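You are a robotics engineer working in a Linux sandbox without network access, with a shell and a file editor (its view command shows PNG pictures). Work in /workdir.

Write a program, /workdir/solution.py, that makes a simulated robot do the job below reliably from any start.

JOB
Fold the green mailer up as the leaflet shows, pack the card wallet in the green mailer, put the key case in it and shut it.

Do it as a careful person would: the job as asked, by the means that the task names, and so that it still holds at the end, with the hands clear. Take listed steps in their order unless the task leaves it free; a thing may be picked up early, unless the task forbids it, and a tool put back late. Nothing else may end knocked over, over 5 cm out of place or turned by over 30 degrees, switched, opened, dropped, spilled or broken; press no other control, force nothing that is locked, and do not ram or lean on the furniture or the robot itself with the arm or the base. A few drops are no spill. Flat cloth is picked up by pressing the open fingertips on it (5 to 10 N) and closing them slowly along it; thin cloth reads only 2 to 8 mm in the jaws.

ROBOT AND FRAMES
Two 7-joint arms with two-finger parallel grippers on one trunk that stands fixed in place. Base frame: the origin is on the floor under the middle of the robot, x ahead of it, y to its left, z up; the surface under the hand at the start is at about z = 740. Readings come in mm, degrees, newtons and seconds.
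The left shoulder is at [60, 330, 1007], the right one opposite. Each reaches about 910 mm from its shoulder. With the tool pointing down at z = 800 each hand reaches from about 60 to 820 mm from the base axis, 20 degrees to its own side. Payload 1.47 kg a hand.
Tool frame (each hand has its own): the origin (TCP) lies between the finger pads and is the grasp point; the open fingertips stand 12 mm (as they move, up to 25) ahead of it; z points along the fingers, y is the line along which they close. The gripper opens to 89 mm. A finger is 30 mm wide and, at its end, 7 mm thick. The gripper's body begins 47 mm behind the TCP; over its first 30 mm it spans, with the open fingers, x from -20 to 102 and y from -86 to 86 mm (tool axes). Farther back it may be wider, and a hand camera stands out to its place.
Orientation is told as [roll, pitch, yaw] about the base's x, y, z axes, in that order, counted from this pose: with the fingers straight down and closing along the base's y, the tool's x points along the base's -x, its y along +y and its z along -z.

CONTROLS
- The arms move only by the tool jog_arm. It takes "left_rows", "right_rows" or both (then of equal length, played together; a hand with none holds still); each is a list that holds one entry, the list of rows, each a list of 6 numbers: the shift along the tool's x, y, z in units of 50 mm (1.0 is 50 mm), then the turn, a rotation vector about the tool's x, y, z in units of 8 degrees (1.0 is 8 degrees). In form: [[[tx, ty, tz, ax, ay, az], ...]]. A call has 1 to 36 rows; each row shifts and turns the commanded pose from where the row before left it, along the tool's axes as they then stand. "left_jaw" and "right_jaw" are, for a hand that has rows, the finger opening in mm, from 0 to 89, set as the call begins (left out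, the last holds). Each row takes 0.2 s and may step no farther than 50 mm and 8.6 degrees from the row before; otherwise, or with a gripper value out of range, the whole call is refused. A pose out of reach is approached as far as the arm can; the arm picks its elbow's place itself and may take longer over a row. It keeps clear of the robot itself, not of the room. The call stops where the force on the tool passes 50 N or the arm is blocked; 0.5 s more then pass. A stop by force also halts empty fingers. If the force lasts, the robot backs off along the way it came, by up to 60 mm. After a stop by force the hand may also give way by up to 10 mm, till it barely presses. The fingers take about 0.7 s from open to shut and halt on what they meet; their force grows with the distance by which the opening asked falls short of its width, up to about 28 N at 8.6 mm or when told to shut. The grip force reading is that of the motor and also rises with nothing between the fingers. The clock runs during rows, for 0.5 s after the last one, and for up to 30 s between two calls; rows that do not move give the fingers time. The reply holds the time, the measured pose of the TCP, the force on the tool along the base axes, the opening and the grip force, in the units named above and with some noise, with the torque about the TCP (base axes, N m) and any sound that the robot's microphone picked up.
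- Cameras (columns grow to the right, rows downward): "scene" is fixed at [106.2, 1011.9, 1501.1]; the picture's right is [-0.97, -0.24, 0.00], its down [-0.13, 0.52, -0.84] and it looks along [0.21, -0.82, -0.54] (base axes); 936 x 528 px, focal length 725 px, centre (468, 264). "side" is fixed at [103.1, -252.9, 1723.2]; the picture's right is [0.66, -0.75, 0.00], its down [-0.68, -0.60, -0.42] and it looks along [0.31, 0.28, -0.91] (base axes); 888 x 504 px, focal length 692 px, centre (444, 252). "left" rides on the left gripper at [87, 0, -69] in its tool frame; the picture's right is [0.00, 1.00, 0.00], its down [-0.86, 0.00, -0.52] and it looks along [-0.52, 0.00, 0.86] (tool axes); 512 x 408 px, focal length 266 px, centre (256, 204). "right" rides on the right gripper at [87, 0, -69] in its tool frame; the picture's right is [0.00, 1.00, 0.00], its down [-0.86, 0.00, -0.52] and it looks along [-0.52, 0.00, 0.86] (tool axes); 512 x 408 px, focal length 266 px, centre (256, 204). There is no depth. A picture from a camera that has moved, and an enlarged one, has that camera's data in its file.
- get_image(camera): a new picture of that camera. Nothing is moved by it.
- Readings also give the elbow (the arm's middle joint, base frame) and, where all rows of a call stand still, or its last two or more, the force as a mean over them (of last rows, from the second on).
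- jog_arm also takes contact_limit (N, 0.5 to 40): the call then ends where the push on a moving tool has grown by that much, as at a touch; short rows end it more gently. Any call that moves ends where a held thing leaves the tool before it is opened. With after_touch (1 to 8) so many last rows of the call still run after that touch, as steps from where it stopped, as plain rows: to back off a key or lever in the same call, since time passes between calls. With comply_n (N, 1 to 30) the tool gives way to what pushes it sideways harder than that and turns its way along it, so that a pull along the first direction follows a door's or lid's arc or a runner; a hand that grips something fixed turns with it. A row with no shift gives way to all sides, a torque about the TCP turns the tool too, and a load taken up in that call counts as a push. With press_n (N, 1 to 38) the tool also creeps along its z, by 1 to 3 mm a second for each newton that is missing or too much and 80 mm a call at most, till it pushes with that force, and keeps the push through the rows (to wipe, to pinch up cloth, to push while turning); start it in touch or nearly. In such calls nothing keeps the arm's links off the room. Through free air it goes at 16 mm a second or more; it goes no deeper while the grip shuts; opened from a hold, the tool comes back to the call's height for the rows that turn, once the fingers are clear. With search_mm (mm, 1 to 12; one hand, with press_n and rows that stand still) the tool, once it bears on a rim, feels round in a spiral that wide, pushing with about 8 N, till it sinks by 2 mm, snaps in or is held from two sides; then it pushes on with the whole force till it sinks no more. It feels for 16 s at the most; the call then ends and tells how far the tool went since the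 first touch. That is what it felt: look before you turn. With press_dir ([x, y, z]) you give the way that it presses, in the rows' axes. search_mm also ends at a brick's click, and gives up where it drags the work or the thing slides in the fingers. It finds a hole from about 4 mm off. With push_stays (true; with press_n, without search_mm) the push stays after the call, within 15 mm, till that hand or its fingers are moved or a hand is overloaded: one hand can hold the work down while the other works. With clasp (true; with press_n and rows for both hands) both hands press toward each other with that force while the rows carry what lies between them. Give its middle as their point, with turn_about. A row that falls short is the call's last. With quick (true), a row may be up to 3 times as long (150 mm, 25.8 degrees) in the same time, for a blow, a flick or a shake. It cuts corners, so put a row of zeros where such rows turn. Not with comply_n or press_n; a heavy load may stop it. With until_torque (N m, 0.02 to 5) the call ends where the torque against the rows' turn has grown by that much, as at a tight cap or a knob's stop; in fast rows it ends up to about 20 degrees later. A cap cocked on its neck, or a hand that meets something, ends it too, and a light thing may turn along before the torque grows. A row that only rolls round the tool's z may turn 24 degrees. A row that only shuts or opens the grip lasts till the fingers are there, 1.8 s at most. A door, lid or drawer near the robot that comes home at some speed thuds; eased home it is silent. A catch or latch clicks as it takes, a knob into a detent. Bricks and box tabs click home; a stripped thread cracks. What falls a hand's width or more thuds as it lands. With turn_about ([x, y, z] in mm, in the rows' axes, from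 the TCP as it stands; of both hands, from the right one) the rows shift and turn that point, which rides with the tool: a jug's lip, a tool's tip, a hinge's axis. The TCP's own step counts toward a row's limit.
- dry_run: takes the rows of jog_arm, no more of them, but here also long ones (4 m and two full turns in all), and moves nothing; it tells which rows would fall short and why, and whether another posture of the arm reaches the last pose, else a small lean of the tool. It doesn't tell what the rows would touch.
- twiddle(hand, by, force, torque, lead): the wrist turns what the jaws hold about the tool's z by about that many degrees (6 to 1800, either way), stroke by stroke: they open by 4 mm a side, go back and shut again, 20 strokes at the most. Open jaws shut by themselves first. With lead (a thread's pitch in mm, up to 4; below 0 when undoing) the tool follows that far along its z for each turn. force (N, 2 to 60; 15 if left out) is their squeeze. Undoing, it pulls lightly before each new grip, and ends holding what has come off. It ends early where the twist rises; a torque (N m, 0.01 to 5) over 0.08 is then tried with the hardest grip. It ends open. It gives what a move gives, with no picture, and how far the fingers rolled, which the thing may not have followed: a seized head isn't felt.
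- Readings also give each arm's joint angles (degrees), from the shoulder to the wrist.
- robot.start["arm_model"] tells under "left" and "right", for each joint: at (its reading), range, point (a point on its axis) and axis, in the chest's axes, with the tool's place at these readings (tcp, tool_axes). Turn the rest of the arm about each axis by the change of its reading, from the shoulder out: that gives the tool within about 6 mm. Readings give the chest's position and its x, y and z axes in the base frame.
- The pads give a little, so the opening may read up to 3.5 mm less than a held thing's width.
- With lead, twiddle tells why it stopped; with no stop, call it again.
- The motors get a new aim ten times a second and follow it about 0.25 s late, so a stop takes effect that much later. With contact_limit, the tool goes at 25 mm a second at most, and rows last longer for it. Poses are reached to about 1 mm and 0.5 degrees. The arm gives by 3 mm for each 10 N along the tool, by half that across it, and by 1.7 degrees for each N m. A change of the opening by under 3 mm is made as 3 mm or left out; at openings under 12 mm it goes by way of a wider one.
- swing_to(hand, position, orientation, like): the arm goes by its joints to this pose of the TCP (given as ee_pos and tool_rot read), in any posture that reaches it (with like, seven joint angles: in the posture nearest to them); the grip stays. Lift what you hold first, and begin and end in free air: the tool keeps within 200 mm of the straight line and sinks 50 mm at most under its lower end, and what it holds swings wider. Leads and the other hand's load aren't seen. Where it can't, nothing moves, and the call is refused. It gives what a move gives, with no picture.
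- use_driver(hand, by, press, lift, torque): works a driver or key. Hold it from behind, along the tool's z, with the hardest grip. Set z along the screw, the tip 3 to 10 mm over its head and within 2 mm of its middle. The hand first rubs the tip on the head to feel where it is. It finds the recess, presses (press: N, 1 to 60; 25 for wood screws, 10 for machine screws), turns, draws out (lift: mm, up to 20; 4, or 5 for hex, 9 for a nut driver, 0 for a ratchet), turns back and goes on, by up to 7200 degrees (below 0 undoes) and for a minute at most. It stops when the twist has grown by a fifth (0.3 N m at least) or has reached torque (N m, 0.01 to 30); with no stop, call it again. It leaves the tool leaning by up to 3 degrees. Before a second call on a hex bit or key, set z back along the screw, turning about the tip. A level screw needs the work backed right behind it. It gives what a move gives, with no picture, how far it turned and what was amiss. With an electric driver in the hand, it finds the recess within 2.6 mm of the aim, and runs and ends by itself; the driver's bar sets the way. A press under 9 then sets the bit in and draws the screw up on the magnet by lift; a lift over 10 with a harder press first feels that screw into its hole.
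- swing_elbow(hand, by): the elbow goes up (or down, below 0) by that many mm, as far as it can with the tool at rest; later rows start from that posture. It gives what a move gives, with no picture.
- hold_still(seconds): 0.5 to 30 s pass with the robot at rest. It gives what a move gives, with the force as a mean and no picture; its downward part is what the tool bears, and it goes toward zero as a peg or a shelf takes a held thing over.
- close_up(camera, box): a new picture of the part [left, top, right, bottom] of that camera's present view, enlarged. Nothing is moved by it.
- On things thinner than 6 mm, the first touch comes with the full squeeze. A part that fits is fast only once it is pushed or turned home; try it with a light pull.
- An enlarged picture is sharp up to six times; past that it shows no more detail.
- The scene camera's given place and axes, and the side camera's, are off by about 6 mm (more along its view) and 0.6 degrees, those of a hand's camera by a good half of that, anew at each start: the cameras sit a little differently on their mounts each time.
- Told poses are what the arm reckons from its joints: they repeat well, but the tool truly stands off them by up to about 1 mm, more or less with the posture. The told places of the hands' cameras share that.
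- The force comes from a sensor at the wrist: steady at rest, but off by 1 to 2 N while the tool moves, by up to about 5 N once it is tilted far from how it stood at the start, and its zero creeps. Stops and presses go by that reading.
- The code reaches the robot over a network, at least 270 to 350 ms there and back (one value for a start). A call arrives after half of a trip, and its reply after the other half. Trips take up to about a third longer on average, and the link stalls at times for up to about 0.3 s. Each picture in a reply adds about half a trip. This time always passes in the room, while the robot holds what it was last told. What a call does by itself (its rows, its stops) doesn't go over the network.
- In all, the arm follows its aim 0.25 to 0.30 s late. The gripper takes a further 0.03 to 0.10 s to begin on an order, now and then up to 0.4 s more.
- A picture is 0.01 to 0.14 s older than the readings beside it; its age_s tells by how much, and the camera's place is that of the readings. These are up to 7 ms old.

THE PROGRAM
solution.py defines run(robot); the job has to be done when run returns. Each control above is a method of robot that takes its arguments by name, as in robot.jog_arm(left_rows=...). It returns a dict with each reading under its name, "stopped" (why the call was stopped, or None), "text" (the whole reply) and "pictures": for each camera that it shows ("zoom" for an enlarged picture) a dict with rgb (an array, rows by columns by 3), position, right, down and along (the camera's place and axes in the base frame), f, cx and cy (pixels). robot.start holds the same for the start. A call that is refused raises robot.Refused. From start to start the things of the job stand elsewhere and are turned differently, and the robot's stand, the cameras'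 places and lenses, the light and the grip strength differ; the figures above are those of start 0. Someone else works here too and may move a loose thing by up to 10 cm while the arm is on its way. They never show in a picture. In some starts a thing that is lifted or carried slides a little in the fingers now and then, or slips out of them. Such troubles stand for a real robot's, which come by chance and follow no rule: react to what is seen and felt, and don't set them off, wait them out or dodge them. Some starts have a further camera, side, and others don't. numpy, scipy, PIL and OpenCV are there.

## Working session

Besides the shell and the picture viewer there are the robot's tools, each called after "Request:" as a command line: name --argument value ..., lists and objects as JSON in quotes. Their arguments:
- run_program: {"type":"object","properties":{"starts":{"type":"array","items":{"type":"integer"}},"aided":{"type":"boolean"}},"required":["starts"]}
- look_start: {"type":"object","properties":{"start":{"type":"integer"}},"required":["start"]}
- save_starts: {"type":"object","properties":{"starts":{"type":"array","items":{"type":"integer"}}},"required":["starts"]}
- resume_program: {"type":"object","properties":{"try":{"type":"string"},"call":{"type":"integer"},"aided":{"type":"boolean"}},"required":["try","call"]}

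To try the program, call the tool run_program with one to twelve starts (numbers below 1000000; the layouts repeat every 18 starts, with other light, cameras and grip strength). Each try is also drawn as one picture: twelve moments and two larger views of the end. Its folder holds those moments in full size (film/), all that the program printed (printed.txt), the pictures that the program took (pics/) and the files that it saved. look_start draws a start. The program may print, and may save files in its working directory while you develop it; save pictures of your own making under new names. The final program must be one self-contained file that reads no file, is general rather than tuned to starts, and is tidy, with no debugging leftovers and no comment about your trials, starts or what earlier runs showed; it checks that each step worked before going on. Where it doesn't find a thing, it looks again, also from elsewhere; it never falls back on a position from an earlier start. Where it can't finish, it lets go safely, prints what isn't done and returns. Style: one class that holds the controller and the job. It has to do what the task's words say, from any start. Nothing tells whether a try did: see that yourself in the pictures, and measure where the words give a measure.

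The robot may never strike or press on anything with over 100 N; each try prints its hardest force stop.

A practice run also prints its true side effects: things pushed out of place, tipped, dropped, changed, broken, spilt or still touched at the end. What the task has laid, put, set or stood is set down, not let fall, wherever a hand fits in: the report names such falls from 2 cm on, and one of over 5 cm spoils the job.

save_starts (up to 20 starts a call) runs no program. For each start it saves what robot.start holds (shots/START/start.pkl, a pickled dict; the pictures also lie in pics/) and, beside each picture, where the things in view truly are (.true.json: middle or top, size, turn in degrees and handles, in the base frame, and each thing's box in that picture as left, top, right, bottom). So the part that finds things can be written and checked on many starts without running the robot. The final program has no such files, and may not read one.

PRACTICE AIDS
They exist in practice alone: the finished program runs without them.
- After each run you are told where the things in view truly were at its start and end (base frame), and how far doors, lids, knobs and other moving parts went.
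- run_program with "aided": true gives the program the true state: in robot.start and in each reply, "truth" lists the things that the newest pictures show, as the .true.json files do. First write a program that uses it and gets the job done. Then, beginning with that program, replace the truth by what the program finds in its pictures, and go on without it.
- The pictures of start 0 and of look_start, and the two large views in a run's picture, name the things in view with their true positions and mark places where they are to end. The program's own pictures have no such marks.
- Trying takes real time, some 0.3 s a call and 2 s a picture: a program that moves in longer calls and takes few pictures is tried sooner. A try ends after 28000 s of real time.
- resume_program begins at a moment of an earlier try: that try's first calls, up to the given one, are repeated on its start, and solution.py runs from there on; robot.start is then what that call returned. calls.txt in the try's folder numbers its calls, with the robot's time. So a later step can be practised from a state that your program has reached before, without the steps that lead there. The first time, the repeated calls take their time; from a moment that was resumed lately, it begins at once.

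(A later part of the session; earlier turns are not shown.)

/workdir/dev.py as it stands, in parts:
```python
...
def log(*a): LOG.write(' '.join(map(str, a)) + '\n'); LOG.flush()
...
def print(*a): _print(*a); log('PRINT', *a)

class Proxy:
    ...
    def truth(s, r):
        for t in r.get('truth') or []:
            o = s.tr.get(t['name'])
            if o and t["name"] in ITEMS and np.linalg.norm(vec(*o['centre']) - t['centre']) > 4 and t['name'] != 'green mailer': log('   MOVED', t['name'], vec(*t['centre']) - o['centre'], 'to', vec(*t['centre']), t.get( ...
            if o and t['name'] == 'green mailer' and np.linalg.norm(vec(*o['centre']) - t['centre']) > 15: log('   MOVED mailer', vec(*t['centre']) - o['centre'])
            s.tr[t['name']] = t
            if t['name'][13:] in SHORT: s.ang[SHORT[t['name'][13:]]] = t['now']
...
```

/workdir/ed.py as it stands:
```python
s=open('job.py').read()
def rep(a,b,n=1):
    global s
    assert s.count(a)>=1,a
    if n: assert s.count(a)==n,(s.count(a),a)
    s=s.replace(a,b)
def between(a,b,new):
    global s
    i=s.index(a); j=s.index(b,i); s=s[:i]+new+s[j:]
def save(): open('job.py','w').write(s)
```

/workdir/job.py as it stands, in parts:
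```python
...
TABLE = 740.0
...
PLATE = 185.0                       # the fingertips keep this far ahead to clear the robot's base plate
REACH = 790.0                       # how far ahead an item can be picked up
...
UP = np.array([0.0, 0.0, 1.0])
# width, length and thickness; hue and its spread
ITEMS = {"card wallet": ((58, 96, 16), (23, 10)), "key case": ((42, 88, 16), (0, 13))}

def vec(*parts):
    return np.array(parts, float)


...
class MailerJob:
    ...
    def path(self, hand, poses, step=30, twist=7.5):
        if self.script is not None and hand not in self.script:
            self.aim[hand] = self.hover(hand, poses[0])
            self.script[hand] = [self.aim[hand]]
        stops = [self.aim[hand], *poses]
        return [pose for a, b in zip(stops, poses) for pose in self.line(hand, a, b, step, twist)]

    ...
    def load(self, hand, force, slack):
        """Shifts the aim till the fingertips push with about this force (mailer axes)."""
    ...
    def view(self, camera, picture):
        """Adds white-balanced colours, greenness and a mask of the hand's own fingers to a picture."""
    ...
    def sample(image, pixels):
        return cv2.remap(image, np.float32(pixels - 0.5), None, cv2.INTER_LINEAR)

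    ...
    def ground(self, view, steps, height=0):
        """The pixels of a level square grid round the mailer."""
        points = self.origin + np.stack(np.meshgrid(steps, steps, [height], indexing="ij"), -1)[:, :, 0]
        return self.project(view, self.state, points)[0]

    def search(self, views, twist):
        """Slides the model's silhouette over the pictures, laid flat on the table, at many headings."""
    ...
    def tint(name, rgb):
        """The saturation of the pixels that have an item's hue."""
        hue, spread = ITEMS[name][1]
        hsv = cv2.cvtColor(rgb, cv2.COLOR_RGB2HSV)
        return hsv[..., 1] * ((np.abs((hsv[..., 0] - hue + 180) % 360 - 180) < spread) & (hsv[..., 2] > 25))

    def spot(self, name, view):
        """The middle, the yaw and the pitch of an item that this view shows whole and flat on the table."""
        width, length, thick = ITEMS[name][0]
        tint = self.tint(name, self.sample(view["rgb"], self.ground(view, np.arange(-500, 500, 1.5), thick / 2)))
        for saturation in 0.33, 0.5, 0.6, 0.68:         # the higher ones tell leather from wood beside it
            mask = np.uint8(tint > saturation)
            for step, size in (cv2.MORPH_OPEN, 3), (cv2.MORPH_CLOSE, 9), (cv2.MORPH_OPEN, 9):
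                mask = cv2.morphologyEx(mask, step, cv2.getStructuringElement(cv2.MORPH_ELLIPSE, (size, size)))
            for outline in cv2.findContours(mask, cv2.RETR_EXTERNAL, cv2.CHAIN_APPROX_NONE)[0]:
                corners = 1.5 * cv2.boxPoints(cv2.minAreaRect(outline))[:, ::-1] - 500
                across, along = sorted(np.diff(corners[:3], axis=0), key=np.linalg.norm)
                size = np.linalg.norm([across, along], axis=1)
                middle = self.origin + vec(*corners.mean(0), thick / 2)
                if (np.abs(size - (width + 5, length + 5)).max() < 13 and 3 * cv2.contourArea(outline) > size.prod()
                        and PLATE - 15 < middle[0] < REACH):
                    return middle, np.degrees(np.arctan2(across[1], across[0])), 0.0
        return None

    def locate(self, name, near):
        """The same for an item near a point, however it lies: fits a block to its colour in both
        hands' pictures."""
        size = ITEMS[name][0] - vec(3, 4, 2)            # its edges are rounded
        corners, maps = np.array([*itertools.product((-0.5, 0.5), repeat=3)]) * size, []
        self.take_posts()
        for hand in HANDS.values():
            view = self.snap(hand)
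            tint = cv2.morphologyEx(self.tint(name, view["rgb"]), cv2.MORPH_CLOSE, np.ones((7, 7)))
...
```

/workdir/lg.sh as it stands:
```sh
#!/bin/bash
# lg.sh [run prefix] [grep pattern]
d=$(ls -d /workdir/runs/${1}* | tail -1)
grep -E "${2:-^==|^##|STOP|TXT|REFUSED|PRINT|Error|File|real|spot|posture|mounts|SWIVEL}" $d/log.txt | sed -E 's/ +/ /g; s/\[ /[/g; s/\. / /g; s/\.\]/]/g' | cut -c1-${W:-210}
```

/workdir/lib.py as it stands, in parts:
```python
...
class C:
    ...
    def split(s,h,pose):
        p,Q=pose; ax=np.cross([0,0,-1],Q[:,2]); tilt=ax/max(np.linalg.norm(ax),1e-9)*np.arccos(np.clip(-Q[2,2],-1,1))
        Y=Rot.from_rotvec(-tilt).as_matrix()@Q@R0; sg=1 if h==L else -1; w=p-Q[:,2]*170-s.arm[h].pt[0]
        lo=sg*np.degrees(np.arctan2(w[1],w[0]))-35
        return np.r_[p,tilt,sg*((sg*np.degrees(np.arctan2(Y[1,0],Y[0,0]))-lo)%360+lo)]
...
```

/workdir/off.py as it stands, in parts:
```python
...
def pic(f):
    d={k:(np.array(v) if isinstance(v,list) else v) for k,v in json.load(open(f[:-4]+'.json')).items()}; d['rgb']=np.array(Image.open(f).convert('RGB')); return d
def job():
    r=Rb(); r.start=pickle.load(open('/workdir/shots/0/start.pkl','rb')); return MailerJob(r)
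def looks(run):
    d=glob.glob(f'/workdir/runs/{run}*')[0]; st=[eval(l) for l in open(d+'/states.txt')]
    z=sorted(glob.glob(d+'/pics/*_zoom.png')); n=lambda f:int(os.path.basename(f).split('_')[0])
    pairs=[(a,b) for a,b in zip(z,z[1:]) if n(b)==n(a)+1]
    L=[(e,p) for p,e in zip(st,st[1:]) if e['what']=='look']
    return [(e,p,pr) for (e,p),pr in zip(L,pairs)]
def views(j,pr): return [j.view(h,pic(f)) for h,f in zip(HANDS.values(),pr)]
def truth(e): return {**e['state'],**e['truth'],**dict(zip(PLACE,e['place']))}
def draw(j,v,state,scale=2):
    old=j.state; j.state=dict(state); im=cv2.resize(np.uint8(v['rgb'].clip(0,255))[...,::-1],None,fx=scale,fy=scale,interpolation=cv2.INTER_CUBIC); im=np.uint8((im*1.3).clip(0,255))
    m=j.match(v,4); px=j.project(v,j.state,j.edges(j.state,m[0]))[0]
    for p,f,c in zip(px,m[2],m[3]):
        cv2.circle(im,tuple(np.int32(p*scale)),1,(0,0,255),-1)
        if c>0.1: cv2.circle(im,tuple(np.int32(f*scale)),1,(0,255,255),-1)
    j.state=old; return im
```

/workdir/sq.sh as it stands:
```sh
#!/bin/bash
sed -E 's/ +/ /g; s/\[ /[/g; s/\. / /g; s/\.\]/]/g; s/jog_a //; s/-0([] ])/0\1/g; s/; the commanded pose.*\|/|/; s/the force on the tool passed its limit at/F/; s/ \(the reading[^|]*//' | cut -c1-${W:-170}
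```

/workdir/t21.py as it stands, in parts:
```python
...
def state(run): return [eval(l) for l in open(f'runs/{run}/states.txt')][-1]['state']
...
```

```bash
cd /workdir && sed -i 's/if o and t\["name"\] in ITEMS and np/if o and t["name"] in ITEMS and np/' dev.py; grep -n '"name"\] in ITEMS' dev.py | cut -c1-80
echo 50; grep "spot" runs/064_start50/log.txt | W=120 ./sq.sh; echo 52; grep "spot.*key\|MOVED key" runs/064_start52/log.txt | W=120 ./sq.sh; echo 54;  grep "spot.*key\|MOVED key\|PRINT" runs/064_start54/log.txt | tail -12| W=120 ./sq.sh
```

```text
23:            if o and t["name"] in ITEMS and np.linalg.norm(vec(*o['centre']) 
50
 spot card wallet left [575.2 175.8 748 ] y4 p0 err[0.2 0.8 0 ] -0
 spot key case left [650.2 -267.3 748 ] y86 p0 err[2.2 -1.3 0 ] -0
 spot card wallet left [575.1 175.4 748 ] y4 p0 err[0.1 0.4 0 ] 0
 spot key case left [649.4 -267.4 748 ] y86 p0 err[1.4 -1.4 0 ] 0
 spot card wallet left [575.2 175.3 748 ] y3 p0 err[0.2 0.3 0 ] -1
 spot key case left None
 spot key case right None
 spot key case right None
 spot key case left None
 spot key case right None
 spot key case left None
 spot key case right None
 spot key case scene None
 spot/locate key case [404.6 -12.2 740 ] None
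 spot/locate key case [428.4 84.9 740 ] None
 spot/locate key case [380.7 -109.3 740 ] None
52
 spot key case left [452.2 -232.5 748 ] y84 p0 err[0.2 -0.5 0 ] -1
 spot key case left [453.4 -232.5 748 ] y85 p0 err[1.4 -0.5 0 ] 0
 spot key case left [453.5 -232.2 748 ] y85 p0 err[1.5 -0.2 0 ] -0
 spot key case left [452.9 -232.9 748 ] y86 p0 err[0.9 -0.9 0 ] 1
 spot key case left [453.8 -232.1 748 ] y86 p0 err[1.8 -0.1 0 ] 1
 spot key case left [453.1 -232.8 748 ] y85 p0 err[1.1 -0.8 0 ] -0
 spot key case right None
 spot key case left [453.3 -232.6 748 ] y85 p0 err[1.3 -0.6 0 ] -0
 spot key case right None
 spot key case left [453.3 -232.2 748 ] y85 p0 err[1.3 -0.2 0 ] -0
 spot key case right None
 spot key case left [452.8 -232.2 748 ] y85 p0 err[0.8 -0.2 0 ] 0
 spot key case right None
 spot key case left [452.7 -232.1 748 ] y85 p0 err[0.7 -0.1 0 ] -0
 spot key case right None
 spot key case left [453.4 -233.6 748 ] y86 p0 err[1.4 -1.6 0 ] 1
 spot key case right [451.6 -233.1 748 ] y86 p0 err[-0.4 -1.1 0 ] 1
 MOVED key case [-1 26 78] to [451 -208 826] 44.0
 MOVED key case [-6 220 -41] to [445 12 785] 2.0
 MOVED key case [1 0 -18] to [446 12 767] 2.0
 spot/locate key case [444.7 12.5 740 ] [446.3 12.9 761.6] y1 p0 err[0.3 0.9 -5.4] -1
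54
 spot key case left None
 spot key case right [542.9 -242.2 748 ] y57 p0 err[-0.1 -0.2 0 ] 0
 spot key case right [543.8 -239.2 748 ] y57 p0 err[0.8 2.8 0 ] 0
PRINT while trying to lay the key case in its place: stopped in row 5 (right hand): the held thing left the tool; the co
 spot key case left None
 spot key case right [543.2 -239.7 748 ] y59 p0 err[-0.8 0.3 0 ] 0
 spot key case right [545 -237.7 748 ] y59 p0 err[1 2.3 0 ] 0
 MOVED key case [-84 3 78] to [461 -235 826] 23.0
 MOVED key case [-17 214 -41] to [444 -21 785] 2.0
 MOVED key case [0 0 -18] to [444 -21 767] 2.0
 spot/locate key case [445.1 -20.9 740 ] [443.2 -19.3 772 ] y184 p0 err[-0.8 1.7 5 ] 2
PRINT done: the mailer is folded, packed and shut
```

```bash
cd /workdir && echo 60; W=190 ./lg.sh 064_start60 '^==|^##|PRINT' | tail -14; echo 56; grep -B8 -A3 "PRINT" runs/064_start56/log.txt | W=190 ./sq.sh | head -22; grep "^##" runs/064_start56/log.txt | tr '\n' ' ' | sed -E 's/\([^#]*//g'
```

```text
60
== look @364: [439.8 21 -4.5] err[-0.2 0 -0.5] F90 B90 lfe85/90 lbe87/90 lw-10/-13 lo91 lt90/88 li90 rfe89 rbe87/90 rw88/90 ro92/90 rt90/93 ri90/86 share0.60
## fold_wing ([1],)
== look @383: [440.2 21.8 -5.1] err[0.2 -0.2 -0.1] F90 B90 lfe85/90 lbe87/90 lw89/91 lo91 lt90/88 li90 rfe89 rbe87/90 rw88/90 ro92/90 rt90/93 ri90/86 share0.68
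## fold_tuck ({1: 'left', -1: 'right'},)
== look @404: [439.8 21.4 -5.9] err[0.8 0.4 0.1] F90 B90 L-7 T66/63 lfe85/90 lbe87/90 lw89/91 lo91 lt90/88 li90 rfe89 rbe87/90 rw87/90 ro92/90 rt90/93 ri90/86 share0.68
## shut_lid ({1: 'left', -1: 'right'},)
== look @430: [438.2 21.5 -6.5] err[-0.8 0.5 -0.5] F90 B90/91 L83/91 T91/88 lfe85/90 lbe87/90 lw89/91 lo91 lt90/88 li90 rfe89 rbe87/90 rw87/90 ro92/90 rt90/93 ri90/86 share0.55
## shut_lid ({1: 'left', -1: 'right'},)
== look @456: [438.5 21.4 -6.5] err[-0.5 0.4 -0.5] F90 B90 L83/92 T91/88 lfe85/90 lbe87/90 lw89/91 lo91 lt90/88 li90 rfe89 rbe87/90 rw87/90 ro92/90 rt90/93 ri90/86 share0.57
## shut_lid ({1: 'left', -1: 'right'},)
== look @482: [438.5 22.5 -6.5] err[-0.5 1.5 -0.5] F90 B90 L84/92 T91/88 lfe85/90 lbe87/90 lw89/91 lo91 lt90/88 li90 rfe89 rbe87/90 rw87/90 ro92/90 rt90/93 ri90/86 share0.58
## shut_lid ({1: 'left', -1: 'right'},)
== look @508: [438.3 21.5 -6.5] err[-0.7 0.5 -0.5] F90 B90 L83/92 T91/88 lfe85/90 lbe87/90 lw89/91 lo91 lt90/88 li90 rfe89 rbe87/90 rw87/90 ro92/90 rt90/93 ri90/86 share0.58
PRINT could not shut the lid; not done: shutting the mailer
56
303 t877 l[-138.5 303 6.8]F[0 -1 2]w53 |
 MOVED card wallet [150 -297 20] to [441 -1 768] 2.0
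304 t884 l[-0.4 0.8 26.9]F[0 -1 -1]w53 |
 MOVED card wallet [0 0 -16] to [441 -1 752] 2.0
305 t886 l[0.1 0.4 10.7]F[0 -1 0]w53 STOP stopped in row 11 (left hand): the force on the tool changed by as much as was asked; the |
306 t888 l[0.4 0.8 13.9]F[0 -1 0]w64 |
307 t890 l[-0.2 0.9 93.5]F[0 -1 -1]w64 |
308 t892 l[0 1.3 105.9]F[0 -1 0]w64 TXT left hand out of reach, approached as far as the arm can: row 2 (row 2: the arm would meet the other arm; short by 24.0 mm and 0.0 degrees) |
PRINT on the way up: out of reach
309 t893 l[-0.1 1.2 105.7]F[0 -1 0]w64 TXT left hand out of reach, approached as far as the arm can: row 2 (row 2: the arm would meet the other arm; short by 31.0 mm and 0.0 degrees) |
PRINT on the way up: out of reach
310 t894 l[-0.1 1.2 105.8]F[0 -1 -1]w64 TXT left hand out of reach, approached as far as the arm can: row 2 (row 2: the arm would meet the other arm; short by 32.0 mm and 0.0 degrees) |
PRINT on the way up: out of reach
 MOVED card wallet [7 0 0] to [450 -1 751] 0.0
311 swing t902 l[12.8 143.1 316.3]F[0 -2 0]w64 | box[9 1]-2
312 swing t903 r[0.8 -140.3 312.9]F[0 0 0]w25 | box[9 1]-2
--
430 t1261 r[-43.6 -16 124.3]F[0 0 -1]w43 |
431 t1264 l[-21.8 152 266.1]F[0 -1 0]w22 r[-45.5 -159.8 276 ]F[0 0 -1]w43 |
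432 swing t1271 l[7.3 140.1 312.6]F[0 -1 0]w22 |
433 swing t1277 r[5.3 -140.6 314 ]F[0 0 -1]w43 |
434 hold_ t1278 |
##  lift_front ##  crease_front ##  lift_lid ##  raise_back ##  sweep_back ##  crease_back ##  slide ##  fold_ear ##  fold_ear ##  fold_ear ##  fold_ear ##  roll_side ##  click_side ##  roll_side ##  click_side ##  stroke ##  stroke ##  stand_lid ##  fold_wing ##  fold_wing ##  fold_tuck ##  shut_lid 
```

```bash
cd /workdir && ls runs/064_start50/pics/*.png | tail -18 | xargs -n1 basename | tr '\n' ' '; echo; python3 - <<'EOF'
exec(open('off.py').read())
F=sorted(glob.glob('runs/064_start52/pics/*_right.png')); F=[f for f in F if json.load(open(f[:-4]+'.json'))['position'][2]<TABLE+230]; print(F)
G=sorted(glob.glob('runs/064_start50/pics/*_[lr]*.png'))[-13:-6]; print(G)
j=job(); ims=[]
for f in [F[0],F[-1]]+G[:4]:
    v=j.view('right',pic(f)); t=j.tint('key case',v['rgb'])
    ims.append(np.vstack([np.uint8(v['rgb'].clip(0,255)),np.dstack([np.uint8(t*255)]*3)]))
Image.fromarray(np.hstack(ims)).resize((1920,510)).save('/tmp/a.png')
EOF
```

```text
134_zoom.png 157_zoom.png 158_zoom.png 160_left.png 161_left.png 162_right.png 164_right.png 166_left.png 169_right.png 171_left.png 173_right.png 174_scene.png 178_left.png 179_right.png 180_left.png 181_right.png 182_left.png 183_right.png 
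['runs/064_start52/pics/362_right.png', 'runs/064_start52/pics/372_right.png', 'runs/064_start52/pics/383_right.png', 'runs/064_start52/pics/393_right.png', 'runs/064_start52/pics/403_right.png', 'runs/064_start52/pics/414_right.png']
['runs/064_start50/pics/161_left.png', 'runs/064_start50/pics/162_right.png', 'runs/064_start50/pics/164_right.png', 'runs/064_start50/pics/166_left.png', 'runs/064_start50/pics/169_right.png', 'runs/064_start50/pics/171_left.png', 'runs/064_start50/pics/173_right.png']
```

View /tmp/a.png

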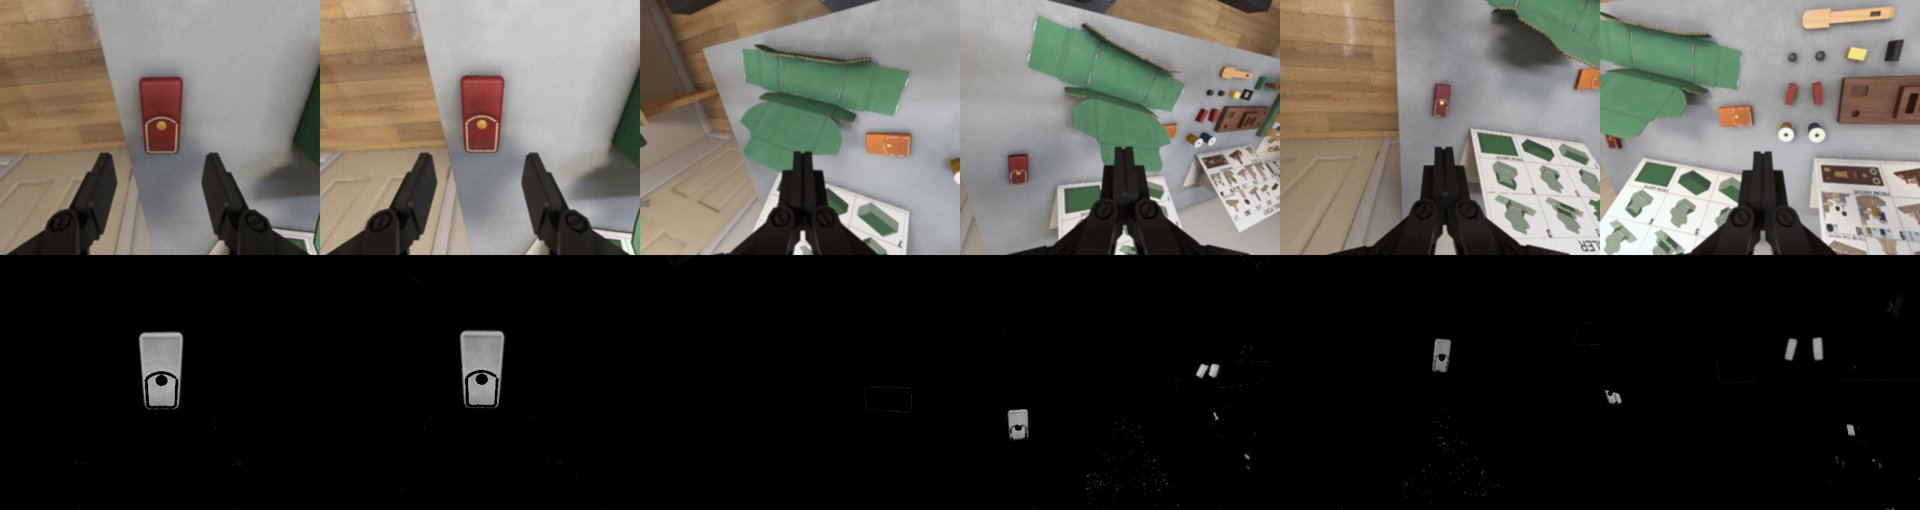

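```bash
cd /workdir && python3 - <<'EOF'
exec(open('off.py').read())
j=job(); ims=[]
for run,f in [('064_start52','362_right'),('064_start50','162_right'),('064_start50','164_right')]:
    j.state=[eval(l) for l in open(f'runs/{run}/states.txt')][-1]['state']
    v=j.view('right',pic(f'runs/{run}/pics/{f}.png')); name='key case'
    tint=j.tint(name,j.sample(v['rgb'],j.ground(v,np.arange(-500,500,1.5),8))); row=[]
    c=np.argwhere(cv2.erode(np.uint8(tint>0.5),np.ones((7,7)))); c=np.int32(np.median(c,0))
    for sat in 0.33,0.5:
        mask=np.uint8(tint>sat)
        for step,size in (cv2.MORPH_OPEN,3),(cv2.MORPH_CLOSE,9),(cv2.MORPH_OPEN,9):
            mask=cv2.morphologyEx(mask,step,cv2.getStructuringElement(cv2.MORPH_ELLIPSE,(size,size))); row.append(mask[c[0]-50:c[0]+50,c[1]-50:c[1]+50]*255)
        print(f,sat,[(np.round(1.5*np.array(cv2.minAreaRect(o)[1])),2.25*cv2.contourArea(o)) for o in cv2.findContours(mask,cv2.RETR_EXTERNAL,cv2.CHAIN_APPROX_NONE)[0]])
    ims.append(np.hstack(row))
Image.fromarray(np.vstack(ims)).resize((1200,600),0).save('/tmp/a.png')
EOF
```

```text
362_right 0.33 [(array([32., 30.]), 833.625), (array([42., 55.]), 2002.5)]
362_right 0.5 [(array([32., 30.]), 812.25), (array([41., 53.]), 1887.75)]
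162_right 0.33 [(array([30., 32.]), 778.5), (array([41., 58.]), 1999.125), (array([46., 50.]), 2007.0), (array([60., 49.]), 2302.875)]
162_right 0.5 [(array([28., 26.]), 571.5), (array([38., 51.]), 1706.625), (array([50., 46.]), 1843.875), (array([41., 46.]), 1624.5)]
164_right 0.33 [(array([41., 85.]), 2473.875)]
164_right 0.5 []
numpy/_core/fromnumeric.py:3860: RuntimeWarning: Mean of empty slice.
  return _methods._mean(a, axis=axis, dtype=dtype,
numpy/_core/_methods.py:136: RuntimeWarning: invalid value encountered in divide
  ret = um.true_divide(
<stdin>:7: RuntimeWarning: invalid value encountered in cast
<stdin>:11: RuntimeWarning: overflow encountered in scalar subtract
Traceback (most recent call last):
  File "<stdin>", line 14, in <module>
ValueError: all the input array dimensions except for the concatenation axis must match exactly, but along dimension 1, the array at index 0 has size 600 and the array at index 2 has size 0
```

View /tmp/a.png

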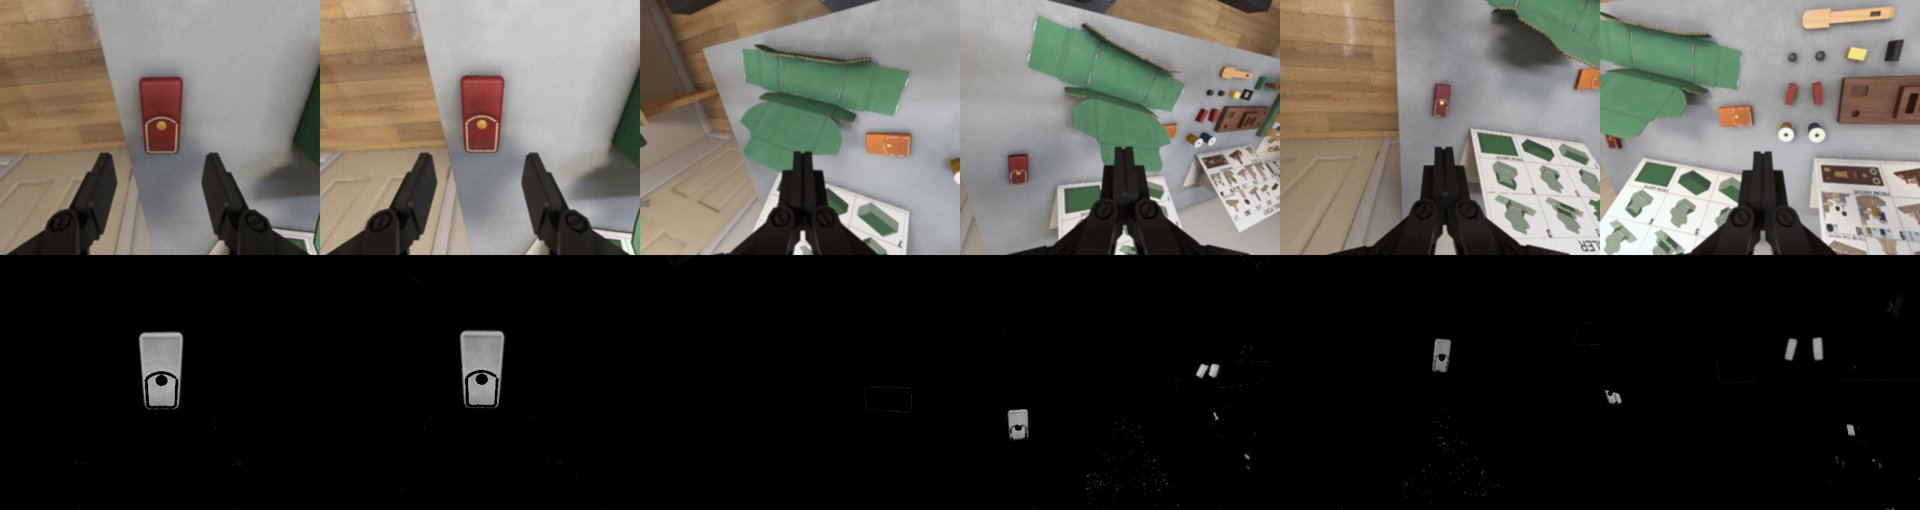

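```bash
cd /workdir && cat > t24.py <<'EOF'
"""spot() variants on all plain pictures"""
exec(open('off.py').read())
from collections import Counter
j=job(); LAY=json.load(open('layouts.json'))
E=lambda n:cv2.getStructuringElement(cv2.MORPH_ELLIPSE,(n,n))
def fill(m):
    return cv2.drawContours(m.copy(),cv2.findContours(m,cv2.RETR_EXTERNAL,cv2.CHAIN_APPROX_NONE)[0],-1,1,-1)
def seq(m,code):
    for c in code.split():
        m=fill(m) if c=='f' else cv2.morphologyEx(m,{'o':cv2.MORPH_OPEN,'c':cv2.MORPH_CLOSE}[c[0]],E(int(c[1:])))
    return m
VAR=['o3 c9 o9','o3 c9 f o9','o3 c11 f o9','o3 c13 o9','o3 c15 o9','c7 f o11','o2 c9 f o11']
def cands(name,tint,code,sats=(0.33,0.5,0.6,0.68)):
    w,l,t=ITEMS[name][0]
    for sat in sats:
        for o in cv2.findContours(seq(np.uint8(tint>sat),code),cv2.RETR_EXTERNAL,cv2.CHAIN_APPROX_NONE)[0]:
            c=1.5*cv2.boxPoints(cv2.minAreaRect(o))[:,::-1]-500
            a,b=sorted(np.diff(c[:3],axis=0),key=np.linalg.norm); size=np.linalg.norm([a,b],axis=1); m=j.origin+vec(*c.mean(0),8)
            if np.abs(size-(w+5,l+5)).max()<13 and 3*cv2.contourArea(o)>size.prod() and PLATE-15<m[0]<REACH: return m
def one(run):
    C=Counter(); k=int(run.split('start')[1]); L=LAY[str(k%18)]; bad=[]
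    P={n:[vec(*L[n]['centre'])] for n in ITEMS}
    for l in open(f'{run}/log.txt'):
        m=re.search(r'MOVED (card wallet|key case) .* to \[(.*)\]',l)
        if m: P[m[1]].append(vec(*map(float,m[2].split())))
    j.state.update(x=420,y=0)
    for f in sorted(glob.glob(run+'/pics/*.png')):
        cam=f[:-4].split('_')[-1]
        if cam in('zoom','side') or int(os.path.basename(f).split('_')[0])==0: continue
        v=j.view(cam,pic(f)); g=j.sample(v['rgb'],j.ground(v,np.arange(-500,500,1.5),8))
        for n in ITEMS:
            tint=j.tint(n,g)
            for code in VAR:
                m=cands(n,tint,code)
                if m is not None:
                    ok=min(np.linalg.norm((m-p)[:2]) for p in P[n])<40; C[code,n[:3],ok]+=1
                    if not ok: bad.append((code,n[:3],f[5:],m.round()[:2]))
    return C,bad
if __name__=='__main__':
    from multiprocessing import Pool
    C=Counter(); B=[]
    for c,b in Pool(2).imap(one,[r for p in ('057','061','064') for r in sorted(glob.glob(f'runs/{p}*'))]): C+=c; B+=b
    for code in VAR: print(code.ljust(14),{n:(C[code,n,True],C[code,n,False]) for n in('car','key')})
    for code in VAR: print(code,[b[1:] for b in B if b[0]==code][:5])
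EOF
time python3 t24.py 2>&1 | sed -E 's/array\(//g; s/\/pics//g; s/ +/ /g' | cut -c1-330
```

```text
o3 c9 o9 {'car': (538, 48), 'key': (640, 6)}
o3 c9 f o9 {'car': (538, 49), 'key': (667, 6)}
o3 c11 f o9 {'car': (538, 49), 'key': (667, 8)}
o3 c13 o9 {'car': (538, 48), 'key': (663, 11)}
o3 c15 o9 {'car': (538, 48), 'key': (663, 12)}
c7 f o11 {'car': (546, 50), 'key': (664, 5)}
o2 c9 f o11 {'car': (538, 50), 'key': (662, 5)}
o3 c9 o9 [('car', '057_start19/376_left.png', [ 508., -466.])), ('car', '057_start25/007_right.png', [582., 467.])), ('car', '057_start25/014_right.png', [583., 469.])), ('car', '057_start25/070_right.png', [583., 470.])), ('car', '057_start25/186_right.png', [582., 470.]))]
o3 c9 f o9 [('car', '057_start19/376_left.png', [ 508., -466.])), ('car', '057_start25/007_right.png', [582., 467.])), ('car', '057_start25/014_right.png', [583., 469.])), ('car', '057_start25/070_right.png', [583., 470.])), ('car', '057_start25/186_right.png', [582., 470.]))]
o3 c11 f o9 [('car', '057_start19/376_left.png', [ 508., -466.])), ('car', '057_start25/007_right.png', [582., 467.])), ('car', '057_start25/014_right.png', [583., 469.])), ('car', '057_start25/070_right.png', [583., 470.])), ('car', '057_start25/186_right.png', [582., 470.]))]
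o3 c13 o9 [('car', '057_start25/007_right.png', [582., 467.])), ('car', '057_start25/014_right.png', [583., 469.])), ('car', '057_start25/070_right.png', [583., 470.])), ('car', '057_start25/186_right.png', [582., 470.])), ('car', '057_start25/401_right.png', [583., 469.]))]
o3 c15 o9 [('car', '057_start25/007_right.png', [582., 467.])), ('car', '057_start25/014_right.png', [583., 469.])), ('car', '057_start25/070_right.png', [583., 470.])), ('car', '057_start25/186_right.png', [582., 470.])), ('car', '057_start25/401_right.png', [583., 469.]))]
c7 f o11 [('car', '057_start19/376_left.png', [ 509., -466.])), ('car', '057_start25/007_right.png', [582., 467.])), ('car', '057_start25/014_right.png', [583., 469.])), ('car', '057_start25/070_right.png', [583., 470.])), ('car', '057_start25/186_right.png', [582., 470.]))]
o2 c9 f o11 [('car', '057_start19/376_left.png', [ 510., -466.])), ('car', '057_start25/007_right.png', [584., 468.])), ('car', '057_start25/014_right.png', [584., 470.])), ('car', '057_start25/070_right.png', [584., 470.])), ('car', '057_start25/186_right.png', [584., 470.]))]
real	1m19.465s
user	2m30.730s
sys	0m4.017s
```

```bash
cd /workdir && cat > t25.py <<'EOF'
"""statistics of all spot candidates"""
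exec(open('t24.py').read().split("def cands")[0])
def cands(name,g,v):
    w,l,t=ITEMS[name][0]; tint=j.tint(name,g); hsv=cv2.cvtColor(g,cv2.COLOR_RGB2HSV); out=[]
    for sat in 0.33,0.5,0.6,0.68:
        for o in cv2.findContours(seq(np.uint8(tint>sat),'o3 c9 f o9'),cv2.RETR_EXTERNAL,cv2.CHAIN_APPROX_NONE)[0]:
            c=1.5*cv2.boxPoints(cv2.minAreaRect(o))[:,::-1]-500
            a,b=sorted(np.diff(c[:3],axis=0),key=np.linalg.norm); size=np.linalg.norm([a,b],axis=1); m=j.origin+vec(*c.mean(0),8)
            if np.abs(size-(w+5,l+5)).max()<13 and 3*cv2.contourArea(o)>size.prod() and PLATE-15<m[0]<REACH and not any(np.linalg.norm(m-x[0])<20 for x in out):
                M=cv2.drawContours(np.zeros(tint.shape,np.uint8),[o],-1,1,-1); ring=(cv2.dilate(M,E(21))>0)&(cv2.dilate(M,E(7))==0); M=M>0
                h=(hsv[...,0]+180)%360-180; warm=(np.abs(h-18)<30)&(hsv[...,1]>0.22)
                out.append((m,sat,np.median(h[M]),np.median(hsv[...,1][M]),np.median(hsv[...,2][M]),warm[ring].mean(),np.linalg.norm(m-v['position']),2.25*cv2.contourArea(o)/size.prod(),*(size-(w,l))))
    return out
def one(run):
    R=[]; k=int(run.split('start')[1]); L=LAY[str(k%18)]; P={n:[vec(*L[n]['centre'])] for n in ITEMS}
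    for l in open(f'{run}/log.txt'):
        m=re.search(r'MOVED (card wallet|key case) .* to \[(.*)\]',l)
        if m: P[m[1]].append(vec(*map(float,m[2].split())))
    j.state.update(x=420,y=0)
    for f in sorted(glob.glob(run+'/pics/*.png')):
        cam=f[:-4].split('_')[-1]
        if cam in('zoom','side'): continue
        v=j.view(cam,pic(f)); g=j.sample(v['rgb'],j.ground(v,np.arange(-500,500,1.5),8))
        for n in ITEMS:
            for m,*st in cands(n,g,v):
                d=min(np.linalg.norm((m-p)[:2]) for p in P[n]); R.append((n,d<40,np.hypot(m[0]-450,m[1])<110,cam,f[5:],m[:2].round(),np.array(st)))
    return R
if __name__=='__main__':
    from multiprocessing import Pool
    R=sum(Pool(2).map(one,[r for p in ('057','061','064') for r in sorted(glob.glob(f'runs/{p}*'))]),[]); pickle.dump(R,open('/tmp/R.pkl','wb'))
    np.set_printoptions(precision=2)
    print('thr hue sat val warmring dist fill dw dl')
    for n in ITEMS:
        X=np.array([r[-1] for r in R if r[0]==n and r[1] and not r[2] and r[3]!='scene']); print(n,len(X)); print(np.percentile(X,[0,2,50,98,100],axis=0))
        seen=[]
        for r in R:
            key=(r[4].split('/')[0],tuple((r[5]/40).round()))
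            if r[0]==n and not r[1] and key not in seen: seen.append(key); print('  ',r[4].replace('/pics','').replace('.png',''),r[5],r[-1])
EOF
python3 t25.py 2>&1 | sed -E 's/ +/ /g; s/\. / /g' | cut -c1-150
```

```text
thr hue sat val warmring dist fill dw dl
card wallet 496
[[ 0.33 20.84 0.51 120.34 0 177.47 0.76 -2.02 -6.37]
 [ 0.33 21.22 0.57 137.7 0 183.56 0.87 -0.67 -0.71]
 [ 0.33 22.63 0.66 170.66 0 452.35 0.94 2.63 2.65]
 [ 0.33 23.6 0.71 235.39 0.05 662.2 0.96 12.5 11.97]
 [ 0.6 26.96 0.72 250.66 0.34 693.82 0.98 14.62 14.1 ]]
 057_start19/376_left [ 508 -466.] [ 0.5 29.92 0.51 102.46 0.9 781.14 0.89 9.5 15 ]
 057_start25/000_scene [582 474.] [ 0.33 20.28 0.49 49.17 0.15 1578.86 0.76 -7 10.5 ]
 057_start33/007_right [431 471.] [ 0.33 19.9 0.5 63.8 0.14 835.26 0.9 -2.5 16.5 ]
 057_start36/014_right [445 470.] [ 0.33 20.55 0.45 62.57 0.09 833.34 0.94 0.5 15 ]
 061_start37/000_left [655 445.] [ 0.33 16.41 0.38 69.38 0.14 649.35 0.87 -1 12 ]
 061_start37/370_left [439 422.] [ 0.33 17.38 0.38 139.5 0 502.32 0.77 2 0 ]
 061_start37/390_left [439 420.] [ 0.33 17.47 0.38 146.08 0 500.93 0.77 -2.5 0 ]
 061_start39/000_left [491 469.] [ 0.33 17.51 0.39 104.67 0.01 495.29 0.96 2 16.5 ]
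 061_start45/014_right [489 468.] [ 0.33 19.57 0.38 100.08 0.04 805.82 0.95 5 13.5 ]
 061_start50/000_scene [ 541 -425.] [ 0.33 31.53 0.44 82.36 0.17 1609.58 0.79 16.24 6.81]
 061_start50/007_right [531 472.] [ 0.33 19.56 0.46 76.28 0.04 799.75 0.92 -4 16.5 ]
 061_start50/014_right [540 466.] [ 0.33 19.12 0.44 108.88 0.05 808.72 0.94 8 16.5 ]
 064_start50/000_scene [ 541 -425.] [ 0.33 31.53 0.44 82.36 0.17 1609.58 0.79 16.24 6.81]
 064_start50/007_right [531 473.] [ 0.33 19.52 0.47 74.99 0.04 800.58 0.92 -5.5 16.5 ]
 064_start50/014_right [540 466.] [ 0.33 19.32 0.45 109.79 0.04 808.7 0.96 8 15 ]
 064_start54/007_right [432 468.] [ 0.33 19.3 0.42 97.19 0.1 832 0.91 5 13.5 ]
 064_start57/000_scene [478 462.] [ 0.33 17.37 0.36 86.68 0.01 1180.73 0.94 17 15 ]
 064_start57/182_right [202 -34.] [ 0.33 32.83 0.38 121.47 0.26 456.33 0.82 -7 -4.5 ]
 064_start60/365_right [ 446 -354.] [ 0.33 31.44 0.49 110.28 0.18 208.52 0.77 0.5 10.5 ]
 064_start63/007_right [483 468.] [ 0.33 19.93 0.42 78.32 0.07 801.91 0.93 5 13.5 ]
 064_start69/007_right [435 466.] [ 0.33 20.33 0.46 75.66 0.1 826.56 0.94 8 13.5 ]
key case 651
[[ 0.33 -2.8 0.42 69.61 0 177.71 0.75 -3 -7.63]
 [ 0.33 0.25 0.48 80.66 0 182.76 0.77 -1.81 -5.5 ]
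 [ 0.33 3.34 0.6 115.54 0.02 607.88 0.89 1.5 1.3 ]
 [ 0.33 6.52 0.64 182.2 0.35 680.47 0.93 14.16 11.11]
 [ 0.33 7.19 0.66 205.38 0.37 690.53 0.95 15 12.8 ]]
 061_start46/336_right [419 456.] [ 0.33 4.78 0.67 72.74 0 744.49 0.78 7.5 -1 ]
 064_start52/014_right [466 456.] [ 0.33 5.08 0.66 87.98 0 753.01 0.75 9 -1 ]
```

```bash
cd /workdir && cat > /tmp/e.py <<'EOF'
exec(open('ed.py').read())
rep('''# width, length and thickness; hue and its spread
ITEMS = {"card wallet": ((58, 96, 16), (23, 10)), "key case": ((42, 88, 16), (0, 13))}''',
'''# width, length and thickness; hue, its spread, and the least saturation of the leather
ITEMS = {"card wallet": ((58, 96, 16), (23, 10, 0.52)), "key case": ((42, 88, 16), (0, 13, 0.38))}''')
rep("hue, spread = ITEMS[name][1]","hue, spread, _ = ITEMS[name][1]")
between('''        width, length, thick = ITEMS[name][0]
        tint = self.tint''','    def locate(self','''        def reshape(mask, step, size):
            return cv2.morphologyEx(mask, step, cv2.getStructuringElement(cv2.MORPH_ELLIPSE, (size, size)))

        def outlines(mask):
            return cv2.findContours(mask, cv2.RETR_EXTERNAL, cv2.CHAIN_APPROX_NONE)[0]

        def filled(shapes):
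            return cv2.drawContours(np.zeros(tint.shape, np.uint8), shapes, -1, 1, cv2.FILLED)

        (width, length, thick), (*_, leather), found = *ITEMS[name], []
        tint = self.tint(name, self.sample(view["rgb"], self.ground(view, np.arange(-500, 500, 1.5), thick / 2)))
        for saturation in 0.33, 0.5, 0.6, 0.68:         # the higher ones tell leather from wood beside it
            mask = reshape(reshape(np.uint8(tint > saturation), cv2.MORPH_OPEN, 3), cv2.MORPH_CLOSE, 9)
            for outline in outlines(reshape(filled(outlines(mask)), cv2.MORPH_OPEN, 9)):
                corners = 1.5 * cv2.boxPoints(cv2.minAreaRect(outline))[:, ::-1] - 500
                across, along = sorted(np.diff(corners[:3], axis=0), key=np.linalg.norm)
                size = np.linalg.norm([across, along], axis=1)
                middle = self.origin + vec(*corners.mean(0), thick / 2)
                if (np.abs(size - (width + 5, length + 5)).max() < 13 and 3 * cv2.contourArea(outline) > size.prod()
                        and PLATE - 15 < middle[0] < REACH and np.median(tint[filled([outline]) > 0]) > leather):
                    found.append((middle, np.degrees(np.arctan2(across[1], across[0])), 0.0))
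            if found:
                return min(found, key=lambda item: np.linalg.norm(item[0] - view["position"]))
        return None

''')
save()
EOF
python3 /tmp/e.py; cat > t26.py <<'EOF'
exec(open('t24.py').read().split("if __name__")[0])
VAR=['job']
def one(run):
    C=Counter(); k=int(run.split('start')[1]); L=LAY[str(k%18)]; bad=[]; P={n:[vec(*L[n]['centre'])] for n in ITEMS}
    for l in open(f'{run}/log.txt'):
        m=re.search(r'MOVED (card wallet|key case) .* to \[(.*)\]',l)
        if m: P[m[1]].append(vec(*map(float,m[2].split())))
    j.state.update(x=420,y=0)
    for f in sorted(glob.glob(run+'/pics/*.png')):
        cam=f[:-4].split('_')[-1]
        if cam in('zoom','side'): continue
        v=j.view(cam,pic(f))
        for n in ITEMS:
            m=j.spot(n,v)
            if m:
                ok=min(np.linalg.norm((m[0]-p)[:2]) for p in P[n])<40; C[n[:3],cam=='scene',ok]+=1
                if not ok: bad.append((n[:3],f[5:],m[0].round()[:2]))
            elif v['position'][2]<TABLE+230 and (n=='key case')==(cam=='right'): bad.append(('closemiss',f[5:]))
    return C,bad
if __name__=='__main__':
    from multiprocessing import Pool
    C=Counter(); B=[]
    for c,b in Pool(2).imap(one,[r for p in sys.argv[1:] for r in sorted(glob.glob(f'runs/{p}*'))]): C+=c; B+=b
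    print(sorted(C.items())); print(B)
EOF
python3 t26.py 057 061 064 | cut -c1-900
python3 - <<'EOF'
exec(open('off.py').read())
j=job(); L=looks('064_start60'); print(len(L)); e=[eval(l) for l in open('runs/064_start60/states.txt')][-1]
z=sorted(glob.glob('runs/064_start60/pics/*_zoom.png'))[-2:]; V=views(j,z)
Image.fromarray(np.vstack([np.hstack([draw(j,v,st,1.5)[...,::-1] for v in V]) for st in (e['state'],truth(e))])).save('/tmp/a.png')
EOF
```

```text
[(('car', False, np.True_), 582), (('car', True, np.True_), 36), (('key', False, np.True_), 690), (('key', True, np.True_), 37)]
[]
25
```

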